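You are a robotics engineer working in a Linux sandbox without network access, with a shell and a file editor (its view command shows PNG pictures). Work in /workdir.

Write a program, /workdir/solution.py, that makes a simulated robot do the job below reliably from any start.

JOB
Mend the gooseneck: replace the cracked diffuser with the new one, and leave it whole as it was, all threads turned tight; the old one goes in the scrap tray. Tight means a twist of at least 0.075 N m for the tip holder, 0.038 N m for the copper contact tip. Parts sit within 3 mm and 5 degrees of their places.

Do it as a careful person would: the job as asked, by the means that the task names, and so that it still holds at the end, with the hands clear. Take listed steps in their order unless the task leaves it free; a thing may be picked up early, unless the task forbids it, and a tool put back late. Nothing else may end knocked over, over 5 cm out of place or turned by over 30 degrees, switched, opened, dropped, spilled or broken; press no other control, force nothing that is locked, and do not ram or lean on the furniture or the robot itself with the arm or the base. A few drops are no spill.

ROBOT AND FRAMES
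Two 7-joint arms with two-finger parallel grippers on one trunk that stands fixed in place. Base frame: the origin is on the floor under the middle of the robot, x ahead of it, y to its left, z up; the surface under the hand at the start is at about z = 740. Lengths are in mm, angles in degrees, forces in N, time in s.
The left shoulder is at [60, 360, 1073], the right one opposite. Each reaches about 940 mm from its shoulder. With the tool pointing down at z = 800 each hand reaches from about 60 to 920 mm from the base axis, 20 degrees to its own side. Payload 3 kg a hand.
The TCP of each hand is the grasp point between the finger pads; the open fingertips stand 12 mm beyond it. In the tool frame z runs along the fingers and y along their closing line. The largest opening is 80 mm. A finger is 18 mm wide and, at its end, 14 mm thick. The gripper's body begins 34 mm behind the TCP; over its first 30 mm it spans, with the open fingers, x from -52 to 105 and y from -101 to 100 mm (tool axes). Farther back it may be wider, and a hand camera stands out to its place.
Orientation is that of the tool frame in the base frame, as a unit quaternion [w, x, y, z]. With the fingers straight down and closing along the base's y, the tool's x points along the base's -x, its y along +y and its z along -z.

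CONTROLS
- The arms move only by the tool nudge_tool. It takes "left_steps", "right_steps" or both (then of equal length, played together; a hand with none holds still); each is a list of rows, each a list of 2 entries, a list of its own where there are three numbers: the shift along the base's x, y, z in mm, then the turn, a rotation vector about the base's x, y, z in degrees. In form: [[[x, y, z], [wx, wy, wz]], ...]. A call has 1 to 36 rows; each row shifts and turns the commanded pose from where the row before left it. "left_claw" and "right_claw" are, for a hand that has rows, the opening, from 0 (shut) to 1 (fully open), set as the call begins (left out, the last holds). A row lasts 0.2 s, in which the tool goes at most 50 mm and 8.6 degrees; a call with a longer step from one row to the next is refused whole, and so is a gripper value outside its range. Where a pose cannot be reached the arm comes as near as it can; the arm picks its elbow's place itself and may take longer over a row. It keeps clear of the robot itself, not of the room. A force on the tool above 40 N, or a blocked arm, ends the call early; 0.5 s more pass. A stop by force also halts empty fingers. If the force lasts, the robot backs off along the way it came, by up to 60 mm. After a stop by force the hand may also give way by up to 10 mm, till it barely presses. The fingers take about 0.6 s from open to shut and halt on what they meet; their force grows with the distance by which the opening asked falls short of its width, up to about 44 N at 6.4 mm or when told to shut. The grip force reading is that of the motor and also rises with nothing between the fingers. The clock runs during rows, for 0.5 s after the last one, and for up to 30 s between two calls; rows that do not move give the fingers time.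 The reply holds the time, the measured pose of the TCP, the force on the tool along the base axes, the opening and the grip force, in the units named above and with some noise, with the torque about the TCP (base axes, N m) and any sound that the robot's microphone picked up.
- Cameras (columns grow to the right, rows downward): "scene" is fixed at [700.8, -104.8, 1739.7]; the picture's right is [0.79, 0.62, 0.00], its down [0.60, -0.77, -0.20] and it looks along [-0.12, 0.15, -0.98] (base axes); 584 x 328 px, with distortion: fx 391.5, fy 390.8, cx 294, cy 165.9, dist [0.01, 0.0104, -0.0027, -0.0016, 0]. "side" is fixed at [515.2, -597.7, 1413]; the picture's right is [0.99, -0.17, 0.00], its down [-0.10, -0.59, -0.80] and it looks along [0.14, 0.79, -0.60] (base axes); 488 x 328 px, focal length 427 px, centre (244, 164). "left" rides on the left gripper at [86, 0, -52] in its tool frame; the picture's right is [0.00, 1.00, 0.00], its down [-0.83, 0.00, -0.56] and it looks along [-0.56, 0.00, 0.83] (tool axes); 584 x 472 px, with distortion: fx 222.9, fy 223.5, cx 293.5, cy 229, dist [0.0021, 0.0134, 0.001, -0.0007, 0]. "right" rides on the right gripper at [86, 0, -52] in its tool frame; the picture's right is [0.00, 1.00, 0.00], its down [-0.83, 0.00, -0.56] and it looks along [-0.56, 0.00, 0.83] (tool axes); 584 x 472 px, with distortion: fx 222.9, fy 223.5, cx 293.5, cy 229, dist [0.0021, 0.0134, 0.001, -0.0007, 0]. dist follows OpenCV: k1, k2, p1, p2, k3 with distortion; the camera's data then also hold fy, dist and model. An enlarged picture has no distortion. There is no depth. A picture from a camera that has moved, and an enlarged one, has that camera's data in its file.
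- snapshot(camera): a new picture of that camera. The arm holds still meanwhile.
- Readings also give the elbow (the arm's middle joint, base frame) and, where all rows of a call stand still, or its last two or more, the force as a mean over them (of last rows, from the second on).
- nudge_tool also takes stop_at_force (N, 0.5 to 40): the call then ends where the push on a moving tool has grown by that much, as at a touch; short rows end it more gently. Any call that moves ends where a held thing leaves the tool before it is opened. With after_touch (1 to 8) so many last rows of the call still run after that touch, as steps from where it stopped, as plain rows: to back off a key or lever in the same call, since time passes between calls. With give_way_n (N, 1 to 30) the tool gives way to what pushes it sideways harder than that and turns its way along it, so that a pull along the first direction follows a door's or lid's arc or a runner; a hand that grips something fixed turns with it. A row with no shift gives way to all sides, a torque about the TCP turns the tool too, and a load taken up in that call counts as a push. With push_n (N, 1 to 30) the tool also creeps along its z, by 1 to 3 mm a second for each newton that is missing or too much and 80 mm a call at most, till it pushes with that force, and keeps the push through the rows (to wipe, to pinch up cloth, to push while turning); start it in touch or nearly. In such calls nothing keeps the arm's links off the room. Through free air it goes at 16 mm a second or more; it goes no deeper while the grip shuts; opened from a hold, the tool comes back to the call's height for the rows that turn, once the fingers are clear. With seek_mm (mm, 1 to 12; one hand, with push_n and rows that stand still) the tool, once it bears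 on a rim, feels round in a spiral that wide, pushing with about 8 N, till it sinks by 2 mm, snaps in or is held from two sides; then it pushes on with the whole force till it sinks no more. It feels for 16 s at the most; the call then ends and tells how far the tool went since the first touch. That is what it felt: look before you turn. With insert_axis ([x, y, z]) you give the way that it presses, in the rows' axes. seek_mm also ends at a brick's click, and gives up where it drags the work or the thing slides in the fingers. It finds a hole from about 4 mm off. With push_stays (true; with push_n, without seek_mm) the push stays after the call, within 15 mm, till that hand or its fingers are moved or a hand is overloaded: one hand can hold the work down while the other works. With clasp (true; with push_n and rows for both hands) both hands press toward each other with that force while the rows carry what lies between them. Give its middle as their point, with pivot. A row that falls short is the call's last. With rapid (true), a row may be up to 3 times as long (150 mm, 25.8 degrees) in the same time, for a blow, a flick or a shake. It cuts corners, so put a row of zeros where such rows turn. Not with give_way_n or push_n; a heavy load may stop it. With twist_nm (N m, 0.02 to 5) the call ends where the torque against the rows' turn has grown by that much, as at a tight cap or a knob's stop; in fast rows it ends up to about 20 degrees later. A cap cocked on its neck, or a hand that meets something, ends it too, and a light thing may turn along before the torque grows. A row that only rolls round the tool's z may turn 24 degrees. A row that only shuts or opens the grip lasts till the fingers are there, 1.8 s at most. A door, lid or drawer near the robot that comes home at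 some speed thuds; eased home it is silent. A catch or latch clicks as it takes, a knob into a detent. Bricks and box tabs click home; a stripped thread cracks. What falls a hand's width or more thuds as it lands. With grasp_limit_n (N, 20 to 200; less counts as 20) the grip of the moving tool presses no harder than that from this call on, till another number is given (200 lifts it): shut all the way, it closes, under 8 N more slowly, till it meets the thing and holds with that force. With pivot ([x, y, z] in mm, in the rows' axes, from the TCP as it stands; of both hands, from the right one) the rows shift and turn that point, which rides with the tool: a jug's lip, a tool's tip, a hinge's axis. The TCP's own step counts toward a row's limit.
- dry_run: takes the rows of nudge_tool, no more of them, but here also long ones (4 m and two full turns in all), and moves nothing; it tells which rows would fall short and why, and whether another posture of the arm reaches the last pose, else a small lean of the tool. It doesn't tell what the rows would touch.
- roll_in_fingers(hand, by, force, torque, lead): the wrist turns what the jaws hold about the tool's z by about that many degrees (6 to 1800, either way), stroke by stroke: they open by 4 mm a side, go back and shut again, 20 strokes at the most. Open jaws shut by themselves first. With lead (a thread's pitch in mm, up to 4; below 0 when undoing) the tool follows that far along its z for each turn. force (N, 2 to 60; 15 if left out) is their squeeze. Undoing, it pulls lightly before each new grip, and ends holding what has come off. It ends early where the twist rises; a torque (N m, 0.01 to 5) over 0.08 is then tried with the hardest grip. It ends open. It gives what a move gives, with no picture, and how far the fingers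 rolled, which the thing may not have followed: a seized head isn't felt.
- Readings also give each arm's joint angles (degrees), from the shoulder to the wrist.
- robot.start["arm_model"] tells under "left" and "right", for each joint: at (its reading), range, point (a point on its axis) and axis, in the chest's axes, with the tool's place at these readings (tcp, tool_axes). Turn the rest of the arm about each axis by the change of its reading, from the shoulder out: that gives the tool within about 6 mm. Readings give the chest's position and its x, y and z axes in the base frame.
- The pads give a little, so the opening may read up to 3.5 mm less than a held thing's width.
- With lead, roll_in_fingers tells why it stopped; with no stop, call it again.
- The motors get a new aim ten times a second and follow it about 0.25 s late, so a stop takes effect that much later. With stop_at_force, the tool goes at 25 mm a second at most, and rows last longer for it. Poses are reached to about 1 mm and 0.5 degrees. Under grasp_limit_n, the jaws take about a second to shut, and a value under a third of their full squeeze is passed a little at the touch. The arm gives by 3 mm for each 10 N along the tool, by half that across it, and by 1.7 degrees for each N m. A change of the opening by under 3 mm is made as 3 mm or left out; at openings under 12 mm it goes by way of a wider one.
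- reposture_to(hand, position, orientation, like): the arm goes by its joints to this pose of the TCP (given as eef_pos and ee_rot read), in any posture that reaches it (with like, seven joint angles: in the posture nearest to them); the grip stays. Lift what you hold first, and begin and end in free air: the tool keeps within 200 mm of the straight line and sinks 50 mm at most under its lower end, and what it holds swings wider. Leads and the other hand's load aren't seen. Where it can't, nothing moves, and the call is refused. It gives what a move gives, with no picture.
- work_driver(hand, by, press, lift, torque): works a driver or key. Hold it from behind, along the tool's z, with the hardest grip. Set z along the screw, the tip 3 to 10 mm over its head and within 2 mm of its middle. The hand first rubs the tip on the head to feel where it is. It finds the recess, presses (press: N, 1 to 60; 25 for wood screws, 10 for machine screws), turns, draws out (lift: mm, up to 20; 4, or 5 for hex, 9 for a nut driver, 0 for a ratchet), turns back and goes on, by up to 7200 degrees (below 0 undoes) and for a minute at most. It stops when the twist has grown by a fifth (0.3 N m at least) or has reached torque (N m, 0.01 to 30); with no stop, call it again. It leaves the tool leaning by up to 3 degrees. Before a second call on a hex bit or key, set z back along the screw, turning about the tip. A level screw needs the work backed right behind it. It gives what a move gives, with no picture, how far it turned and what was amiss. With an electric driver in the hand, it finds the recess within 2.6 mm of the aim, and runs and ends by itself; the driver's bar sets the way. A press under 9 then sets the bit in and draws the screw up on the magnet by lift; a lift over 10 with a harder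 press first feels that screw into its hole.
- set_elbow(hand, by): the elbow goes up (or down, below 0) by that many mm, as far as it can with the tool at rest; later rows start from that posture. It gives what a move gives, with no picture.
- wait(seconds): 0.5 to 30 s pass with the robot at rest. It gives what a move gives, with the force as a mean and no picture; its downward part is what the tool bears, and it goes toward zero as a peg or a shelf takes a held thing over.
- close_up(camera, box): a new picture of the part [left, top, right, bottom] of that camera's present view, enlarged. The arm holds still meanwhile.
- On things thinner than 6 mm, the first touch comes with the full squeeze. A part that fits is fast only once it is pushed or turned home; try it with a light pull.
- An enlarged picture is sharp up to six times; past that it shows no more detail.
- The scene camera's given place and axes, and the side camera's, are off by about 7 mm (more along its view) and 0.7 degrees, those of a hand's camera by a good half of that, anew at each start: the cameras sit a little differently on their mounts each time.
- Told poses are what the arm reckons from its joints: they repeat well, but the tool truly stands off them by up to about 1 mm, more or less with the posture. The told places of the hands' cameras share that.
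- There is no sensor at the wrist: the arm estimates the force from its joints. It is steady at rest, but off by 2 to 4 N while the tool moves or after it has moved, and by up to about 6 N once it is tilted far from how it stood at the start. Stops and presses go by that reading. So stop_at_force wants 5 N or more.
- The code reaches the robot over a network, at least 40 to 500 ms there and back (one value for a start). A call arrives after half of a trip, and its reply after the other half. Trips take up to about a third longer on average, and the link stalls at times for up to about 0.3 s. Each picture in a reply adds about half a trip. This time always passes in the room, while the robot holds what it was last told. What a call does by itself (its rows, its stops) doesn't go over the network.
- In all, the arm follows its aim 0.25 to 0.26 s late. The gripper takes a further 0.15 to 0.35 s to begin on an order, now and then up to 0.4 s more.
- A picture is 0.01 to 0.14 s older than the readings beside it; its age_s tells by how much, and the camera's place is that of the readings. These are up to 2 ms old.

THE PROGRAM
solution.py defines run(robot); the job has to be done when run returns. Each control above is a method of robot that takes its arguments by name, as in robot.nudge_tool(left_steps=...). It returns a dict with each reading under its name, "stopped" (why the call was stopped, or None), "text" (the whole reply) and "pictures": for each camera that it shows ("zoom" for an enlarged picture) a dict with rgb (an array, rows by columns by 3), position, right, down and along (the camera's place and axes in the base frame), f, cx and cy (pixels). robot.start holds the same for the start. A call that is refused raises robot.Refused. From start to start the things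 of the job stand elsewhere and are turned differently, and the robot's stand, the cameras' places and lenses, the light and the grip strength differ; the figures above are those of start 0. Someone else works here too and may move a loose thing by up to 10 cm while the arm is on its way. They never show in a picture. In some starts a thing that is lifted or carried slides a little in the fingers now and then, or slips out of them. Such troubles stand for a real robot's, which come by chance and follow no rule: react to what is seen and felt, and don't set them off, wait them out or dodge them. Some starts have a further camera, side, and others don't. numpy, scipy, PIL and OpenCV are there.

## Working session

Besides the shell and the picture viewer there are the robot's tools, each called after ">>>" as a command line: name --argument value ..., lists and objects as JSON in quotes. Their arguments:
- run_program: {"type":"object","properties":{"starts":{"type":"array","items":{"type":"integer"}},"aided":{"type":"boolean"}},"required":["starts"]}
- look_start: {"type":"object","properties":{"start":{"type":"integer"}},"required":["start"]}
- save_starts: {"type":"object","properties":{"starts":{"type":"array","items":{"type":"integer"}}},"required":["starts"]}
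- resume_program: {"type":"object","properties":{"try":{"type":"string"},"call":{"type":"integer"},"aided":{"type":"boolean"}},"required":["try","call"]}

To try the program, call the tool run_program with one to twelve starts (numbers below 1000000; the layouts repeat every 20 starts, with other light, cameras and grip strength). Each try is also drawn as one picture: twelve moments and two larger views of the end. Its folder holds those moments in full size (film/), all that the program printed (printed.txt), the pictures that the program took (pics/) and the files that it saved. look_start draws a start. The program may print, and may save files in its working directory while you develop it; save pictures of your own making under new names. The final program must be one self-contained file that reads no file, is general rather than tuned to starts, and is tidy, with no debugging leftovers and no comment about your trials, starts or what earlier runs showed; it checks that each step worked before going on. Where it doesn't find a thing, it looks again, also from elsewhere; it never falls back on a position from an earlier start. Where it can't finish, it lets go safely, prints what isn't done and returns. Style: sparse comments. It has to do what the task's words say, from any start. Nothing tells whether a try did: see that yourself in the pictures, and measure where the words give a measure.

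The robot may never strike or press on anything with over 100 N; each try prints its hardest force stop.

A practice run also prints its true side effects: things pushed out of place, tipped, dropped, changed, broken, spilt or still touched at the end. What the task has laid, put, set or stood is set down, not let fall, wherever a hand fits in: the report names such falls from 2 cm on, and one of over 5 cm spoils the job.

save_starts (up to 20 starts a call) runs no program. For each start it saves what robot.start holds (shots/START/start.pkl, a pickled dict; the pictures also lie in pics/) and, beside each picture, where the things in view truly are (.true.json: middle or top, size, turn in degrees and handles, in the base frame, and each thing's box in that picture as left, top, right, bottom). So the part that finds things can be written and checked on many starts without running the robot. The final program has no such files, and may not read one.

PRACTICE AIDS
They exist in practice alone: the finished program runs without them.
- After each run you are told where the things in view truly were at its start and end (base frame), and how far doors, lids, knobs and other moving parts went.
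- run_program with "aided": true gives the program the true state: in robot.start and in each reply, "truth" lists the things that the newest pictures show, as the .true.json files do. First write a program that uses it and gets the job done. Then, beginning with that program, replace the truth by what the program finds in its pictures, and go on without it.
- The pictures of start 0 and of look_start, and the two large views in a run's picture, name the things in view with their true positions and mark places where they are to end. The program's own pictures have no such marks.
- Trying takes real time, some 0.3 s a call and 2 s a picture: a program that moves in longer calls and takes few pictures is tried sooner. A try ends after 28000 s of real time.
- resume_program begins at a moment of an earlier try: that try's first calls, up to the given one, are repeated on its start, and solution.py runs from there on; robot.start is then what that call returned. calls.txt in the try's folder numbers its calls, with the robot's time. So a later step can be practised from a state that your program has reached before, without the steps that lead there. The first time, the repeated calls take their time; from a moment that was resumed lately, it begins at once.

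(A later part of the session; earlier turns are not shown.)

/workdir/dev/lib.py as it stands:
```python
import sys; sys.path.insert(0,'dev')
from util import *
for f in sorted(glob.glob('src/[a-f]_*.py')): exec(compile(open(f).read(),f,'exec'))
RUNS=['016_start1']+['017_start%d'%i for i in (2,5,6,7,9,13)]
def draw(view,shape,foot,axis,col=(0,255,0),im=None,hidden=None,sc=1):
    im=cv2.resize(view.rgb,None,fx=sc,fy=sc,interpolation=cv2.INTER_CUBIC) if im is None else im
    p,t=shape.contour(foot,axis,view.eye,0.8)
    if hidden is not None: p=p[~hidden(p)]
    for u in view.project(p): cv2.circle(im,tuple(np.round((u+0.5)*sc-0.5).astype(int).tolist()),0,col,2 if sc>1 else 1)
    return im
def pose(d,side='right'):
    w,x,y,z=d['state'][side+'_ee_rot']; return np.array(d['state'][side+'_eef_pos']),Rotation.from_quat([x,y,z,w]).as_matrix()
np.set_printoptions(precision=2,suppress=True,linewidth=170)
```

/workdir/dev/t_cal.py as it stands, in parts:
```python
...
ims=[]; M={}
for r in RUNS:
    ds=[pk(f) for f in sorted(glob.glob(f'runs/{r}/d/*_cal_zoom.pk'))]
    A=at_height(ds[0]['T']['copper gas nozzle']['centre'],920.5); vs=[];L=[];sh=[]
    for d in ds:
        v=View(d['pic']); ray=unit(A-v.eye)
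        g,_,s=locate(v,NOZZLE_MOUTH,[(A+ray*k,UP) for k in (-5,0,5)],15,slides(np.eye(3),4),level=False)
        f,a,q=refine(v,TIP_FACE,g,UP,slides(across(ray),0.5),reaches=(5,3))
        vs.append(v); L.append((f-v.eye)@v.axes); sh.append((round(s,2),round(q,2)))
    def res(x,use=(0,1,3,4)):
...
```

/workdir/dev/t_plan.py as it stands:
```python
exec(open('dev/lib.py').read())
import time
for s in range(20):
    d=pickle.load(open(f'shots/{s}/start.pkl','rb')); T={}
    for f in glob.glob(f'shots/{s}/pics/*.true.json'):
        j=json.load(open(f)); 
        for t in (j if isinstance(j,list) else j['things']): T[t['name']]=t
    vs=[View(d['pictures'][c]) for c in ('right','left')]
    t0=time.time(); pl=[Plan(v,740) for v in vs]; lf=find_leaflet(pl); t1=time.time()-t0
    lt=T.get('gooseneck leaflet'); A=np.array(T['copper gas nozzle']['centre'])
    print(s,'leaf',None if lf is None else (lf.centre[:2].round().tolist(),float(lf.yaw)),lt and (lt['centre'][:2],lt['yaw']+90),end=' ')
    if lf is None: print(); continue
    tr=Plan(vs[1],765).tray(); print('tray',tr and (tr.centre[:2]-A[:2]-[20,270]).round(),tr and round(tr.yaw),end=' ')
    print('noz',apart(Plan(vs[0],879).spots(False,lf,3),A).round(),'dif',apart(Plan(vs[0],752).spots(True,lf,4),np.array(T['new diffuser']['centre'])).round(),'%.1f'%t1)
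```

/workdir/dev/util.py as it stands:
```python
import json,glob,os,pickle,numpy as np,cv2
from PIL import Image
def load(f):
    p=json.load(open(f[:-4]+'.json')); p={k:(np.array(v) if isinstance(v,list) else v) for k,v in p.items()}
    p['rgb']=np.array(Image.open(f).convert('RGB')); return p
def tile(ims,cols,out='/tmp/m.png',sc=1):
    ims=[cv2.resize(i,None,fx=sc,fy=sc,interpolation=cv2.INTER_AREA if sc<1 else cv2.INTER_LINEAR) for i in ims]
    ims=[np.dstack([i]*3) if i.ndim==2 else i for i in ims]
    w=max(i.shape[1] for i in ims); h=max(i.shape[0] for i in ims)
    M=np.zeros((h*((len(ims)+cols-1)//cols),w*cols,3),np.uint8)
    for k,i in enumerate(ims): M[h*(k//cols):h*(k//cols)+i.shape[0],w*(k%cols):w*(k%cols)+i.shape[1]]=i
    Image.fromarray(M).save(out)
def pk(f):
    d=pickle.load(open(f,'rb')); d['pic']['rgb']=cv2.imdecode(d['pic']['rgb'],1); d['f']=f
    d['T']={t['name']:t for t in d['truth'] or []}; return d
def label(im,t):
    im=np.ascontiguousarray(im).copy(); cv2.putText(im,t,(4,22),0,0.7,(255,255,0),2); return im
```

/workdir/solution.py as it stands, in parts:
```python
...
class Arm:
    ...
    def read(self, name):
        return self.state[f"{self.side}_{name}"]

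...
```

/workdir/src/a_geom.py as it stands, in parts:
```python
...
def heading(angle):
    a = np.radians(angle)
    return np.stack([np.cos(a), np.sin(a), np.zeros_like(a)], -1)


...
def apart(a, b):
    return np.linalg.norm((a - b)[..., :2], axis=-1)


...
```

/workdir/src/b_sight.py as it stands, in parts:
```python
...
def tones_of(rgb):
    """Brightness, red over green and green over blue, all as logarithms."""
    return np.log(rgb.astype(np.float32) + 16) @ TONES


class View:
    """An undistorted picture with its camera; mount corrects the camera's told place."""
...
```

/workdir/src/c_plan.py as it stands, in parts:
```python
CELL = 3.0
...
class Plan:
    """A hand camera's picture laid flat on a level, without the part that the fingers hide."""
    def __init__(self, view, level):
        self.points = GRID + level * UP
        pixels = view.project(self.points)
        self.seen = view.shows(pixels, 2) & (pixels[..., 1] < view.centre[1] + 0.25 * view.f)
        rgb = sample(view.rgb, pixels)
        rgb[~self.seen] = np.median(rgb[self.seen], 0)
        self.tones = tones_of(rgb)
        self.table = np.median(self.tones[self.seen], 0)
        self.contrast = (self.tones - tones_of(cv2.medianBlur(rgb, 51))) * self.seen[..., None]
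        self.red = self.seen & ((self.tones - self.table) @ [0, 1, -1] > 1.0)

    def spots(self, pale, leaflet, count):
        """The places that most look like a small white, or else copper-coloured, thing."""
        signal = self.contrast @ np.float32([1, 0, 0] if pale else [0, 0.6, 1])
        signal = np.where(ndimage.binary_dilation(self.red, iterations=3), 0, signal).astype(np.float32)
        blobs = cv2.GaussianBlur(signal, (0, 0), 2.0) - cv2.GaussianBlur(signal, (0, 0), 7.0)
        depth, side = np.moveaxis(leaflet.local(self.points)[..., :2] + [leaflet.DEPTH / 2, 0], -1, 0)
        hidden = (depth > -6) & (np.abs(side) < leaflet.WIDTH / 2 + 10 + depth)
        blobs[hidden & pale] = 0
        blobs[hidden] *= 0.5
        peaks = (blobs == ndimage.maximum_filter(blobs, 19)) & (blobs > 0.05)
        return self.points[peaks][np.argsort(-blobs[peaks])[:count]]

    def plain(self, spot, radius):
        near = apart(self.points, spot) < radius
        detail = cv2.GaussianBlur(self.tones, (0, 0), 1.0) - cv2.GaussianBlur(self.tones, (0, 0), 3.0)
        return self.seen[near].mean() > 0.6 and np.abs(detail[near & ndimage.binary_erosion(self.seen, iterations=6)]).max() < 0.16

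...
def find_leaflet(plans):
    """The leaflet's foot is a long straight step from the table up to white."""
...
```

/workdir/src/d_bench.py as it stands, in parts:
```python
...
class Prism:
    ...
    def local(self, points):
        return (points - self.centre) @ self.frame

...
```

```bash
cd /workdir; cat > dev/t_plan2.py <<'E'
exec(open('dev/lib.py').read())
ims=[]
for s in (0,1,3,5):
    d=pickle.load(open(f'shots/{s}/start.pkl','rb'))
    p=Plan(View(d['pictures']['right']),752)
    ims+= [np.clip((p.tones[...,0]-3.8)*150,0,255).astype(np.uint8),np.clip(p.contrast[...,0]*200+100,0,255).astype(np.uint8),np.clip(p.contrast@[0,0.6,1]*200+100,0,255).astype(np.uint8)]
tile(ims,3)
E
python dev/t_plan2.py
```

```text
(no output)
```

View /tmp/m.png

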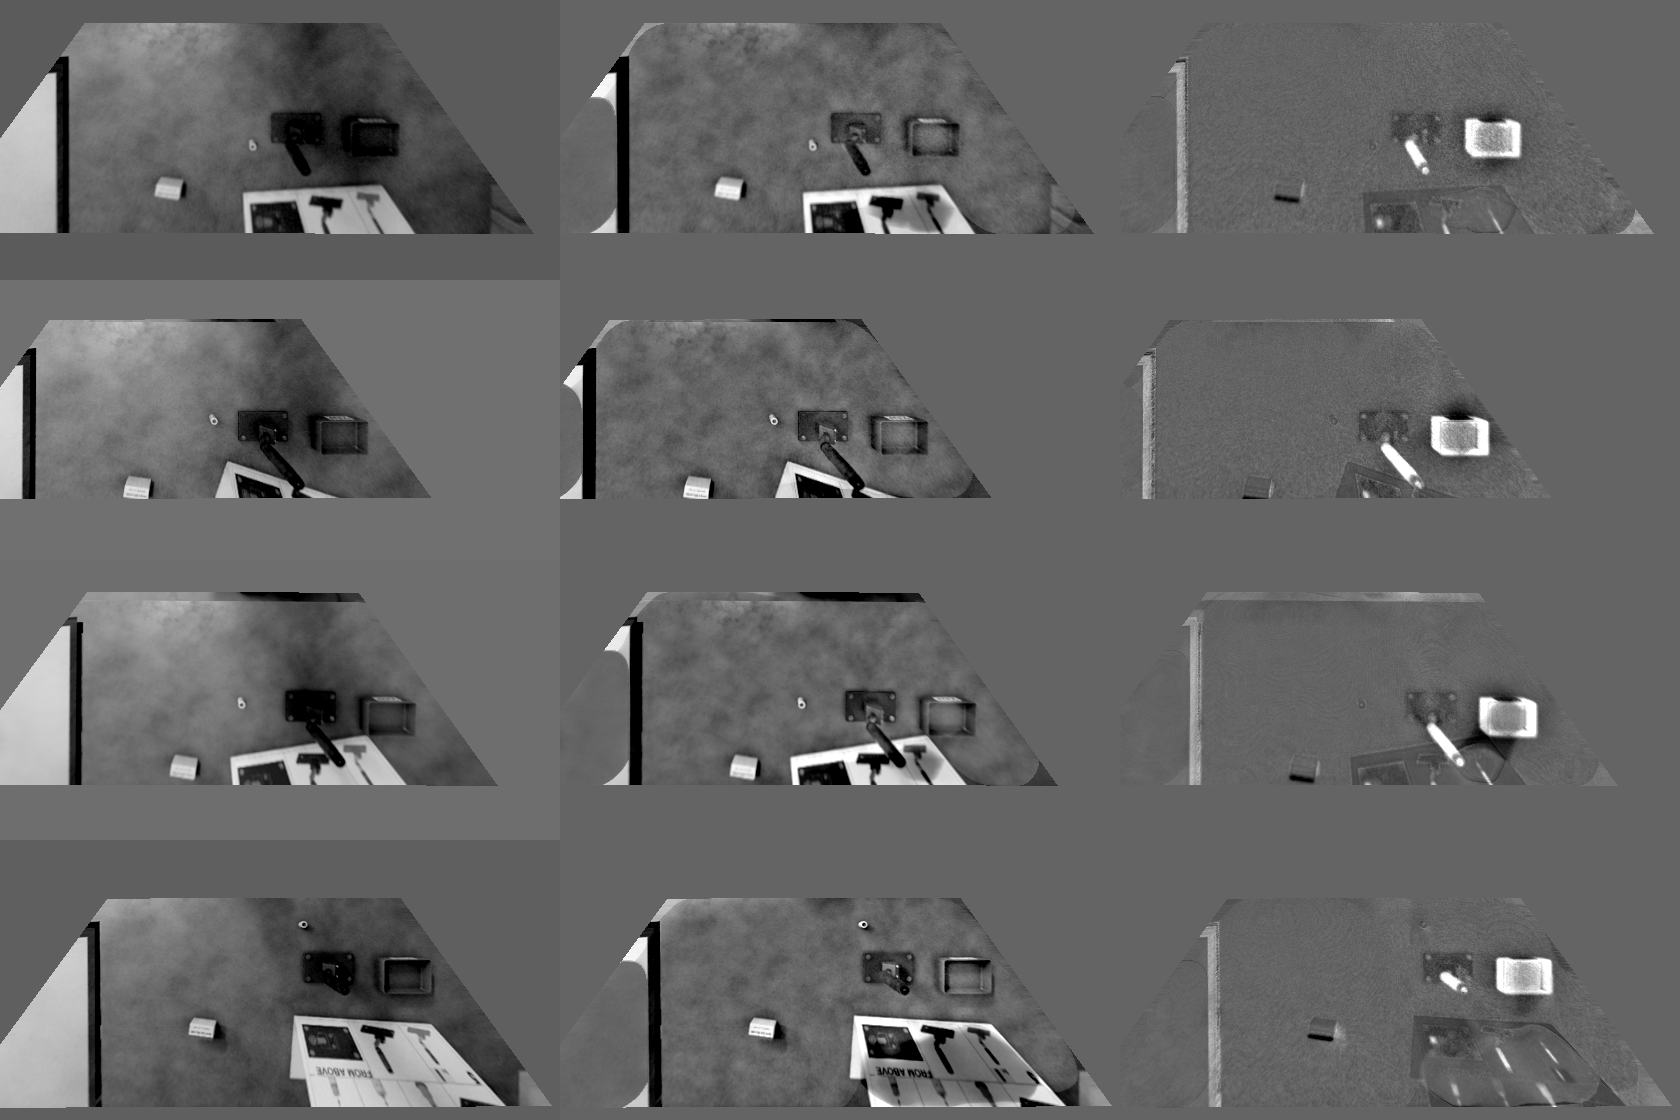

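```bash
cd /workdir; python - <<'E'
s=open('/workdir/src/c_plan.py').read()
i=s.index('    def spots'); j=s.index('    def plain')
s=s[:i]+'''    def spots(self, part, leaflet, count):
        """The places that most look like a compact thing of the part's colour."""
        signal = cv2.GaussianBlur(self.tones @ np.float32([1, 0, 0] if part.pale else [0, 0.6, 1]), (0, 0), 1.2)
        half = int((0.65 * part.shape.length + 15) / CELL)
        spread = []
        for dx, dy, _ in np.round(half * heading(np.arange(0, 180, 15))).astype(int).tolist():
            line = cv2.line(np.zeros((2 * half + 1,) * 2, np.uint8), (half - dx, half - dy), (half + dx, half + dy), 1)
            spread.append(cv2.morphologyEx(signal, cv2.MORPH_OPEN, line))
        usable = ndimage.binary_erosion(self.seen & ~self.red, iterations=2)
        blobs = cv2.GaussianBlur((signal - np.max(spread, 0)) * usable, (0, 0), part.shape.radius / 6)
        depth, side = np.moveaxis(leaflet.local(self.points)[..., :2] + [leaflet.DEPTH / 2, 0], -1, 0)
        blobs[(depth > -3) & (np.abs(side) < leaflet.WIDTH / 2 + 10 + 0.7 * depth)] *= 0.2
        peaks = (blobs == ndimage.maximum_filter(blobs, 15)) & (blobs > 0.04)
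        return self.points[peaks][np.argsort(-blobs[peaks])[:count]]

'''+s[j:]
s=s.replace('''        self.contrast = (self.tones - tones_of(cv2.medianBlur(rgb, 51))) * self.seen[..., None]\n''','')
open('/workdir/src/c_plan.py','w').write(s)
s=open('dev/t_plan.py').read()
s=s.replace('import time','import time,types\nP=lambda pale,shape: types.SimpleNamespace(pale=pale,shape=shape)').replace('spots(False','spots(P(False,NOZZLE)').replace('spots(True','spots(P(True,DIFFUSER)')
s+='''
for r in RUNS:
    lf=find_leaflet([Plan(View(pk(f'runs/{r}/d/{c}.pk')['pic']),740) for c in ('005_survey_right','004_survey_left')])
    for f in sorted(glob.glob(f'runs/{r}/d/*survey2*'))[-2:-1]+glob.glob(f'runs/{r}/d/*lost_right*'):
        d=pk(f); v=View(d['pic']); print(f[5:])
        for n,p,z in (('cracked diffuser',P(False,DIFFUSER),752),('tip holder',P(False,HOLDER),755),('copper gas nozzle',P(False,NOZZLE),775),('new diffuser',P(True,DIFFUSER),752)):
            if n in d['T']: print('   ',n,d['T'][n]['centre'][2],apart(Plan(v,z).spots(p,lf,6),np.array(d['T'][n]['centre'])).round())
'''
open('dev/t_plan.py','w').write(s)
E
python dev/t_plan.py | sed 's/leaf.*noz/noz/'
```

```text
0 noz [ 11. 167. 497.] dif [  7. 287. 298. 141.] 0.5
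1 noz [ 14. 548.  91.] dif [  1. 153. 189. 310.] 0.5
2 noz [  4. 530. 275.] dif [  9. 136. 148. 774.] 0.4
3 noz [ 10. 110. 533.] dif [  9. 197. 272. 215.] 0.4
4 noz [  4. 280. 546.] dif [  1. 199. 241. 248.] 0.5
5 noz [ 11. 183. 130.] dif [ 12. 146. 419. 446.] 0.5
6 noz [  4. 216. 172.] dif [  0. 147. 389. 227.] 0.4
7 noz [  4. 157. 263.] dif [  2. 186. 152. 218.] 0.4
8 noz [ 15. 535. 529.] dif [  1. 282. 199. 195.] 0.5
9 noz [  7. 419. 260.] dif [ 10. 275. 322. 350.] 0.5
10 noz [ 17. 134. 194.] dif [  9. 321. 340. 330.] 0.4
11 noz [  2. 533. 316.] dif [  7. 281. 249. 186.] 0.5
12 noz [  9. 188. 273.] dif [  8. 185. 731. 858.] 0.5
13 noz [  3. 101. 145.] dif [  4. 268. 518. 408.] 0.4
14 noz [ 13. 217. 123.] dif [  4. 223. 223. 235.] 0.4
15 noz [  6. 311. 537.] dif [  7. 113. 320. 241.] 0.5
16 noz [  7. 188. 541.] dif [  7. 188. 174. 299.] 0.5
17 noz [  7. 166. 102.] dif [  8. 329. 350. 548.] 0.4
18 noz [  4. 147. 133.] dif [  7. 325. 292. 125.] 0.4
19 noz [  4. 237. 256.] dif [338. 369. 943. 499.] 0.5
017_start2/d/102_survey2_right.pkTraceback (most recent call last):
  File "/workdir/dev/t_plan.py", line 22, in <module>
    if n in d['T']: print('   ',n,d['T'][n]['centre'][2],apart(Plan(v,z).spots(p,lf,6),np.array(d['T'][n]['centre'])).round())
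                                                               ~~~~~~~~~~~~~~~^^^^^^^^
  File "src/c_plan.py", line 30, in spots
    depth, side = np.moveaxis(leaflet.local(self.points)[..., :2] + [leaflet.DEPTH / 2, 0], -1, 0)
                              ^^^^^^^^^^^^^
AttributeError: 'NoneType' object has no attribute 'local'
```

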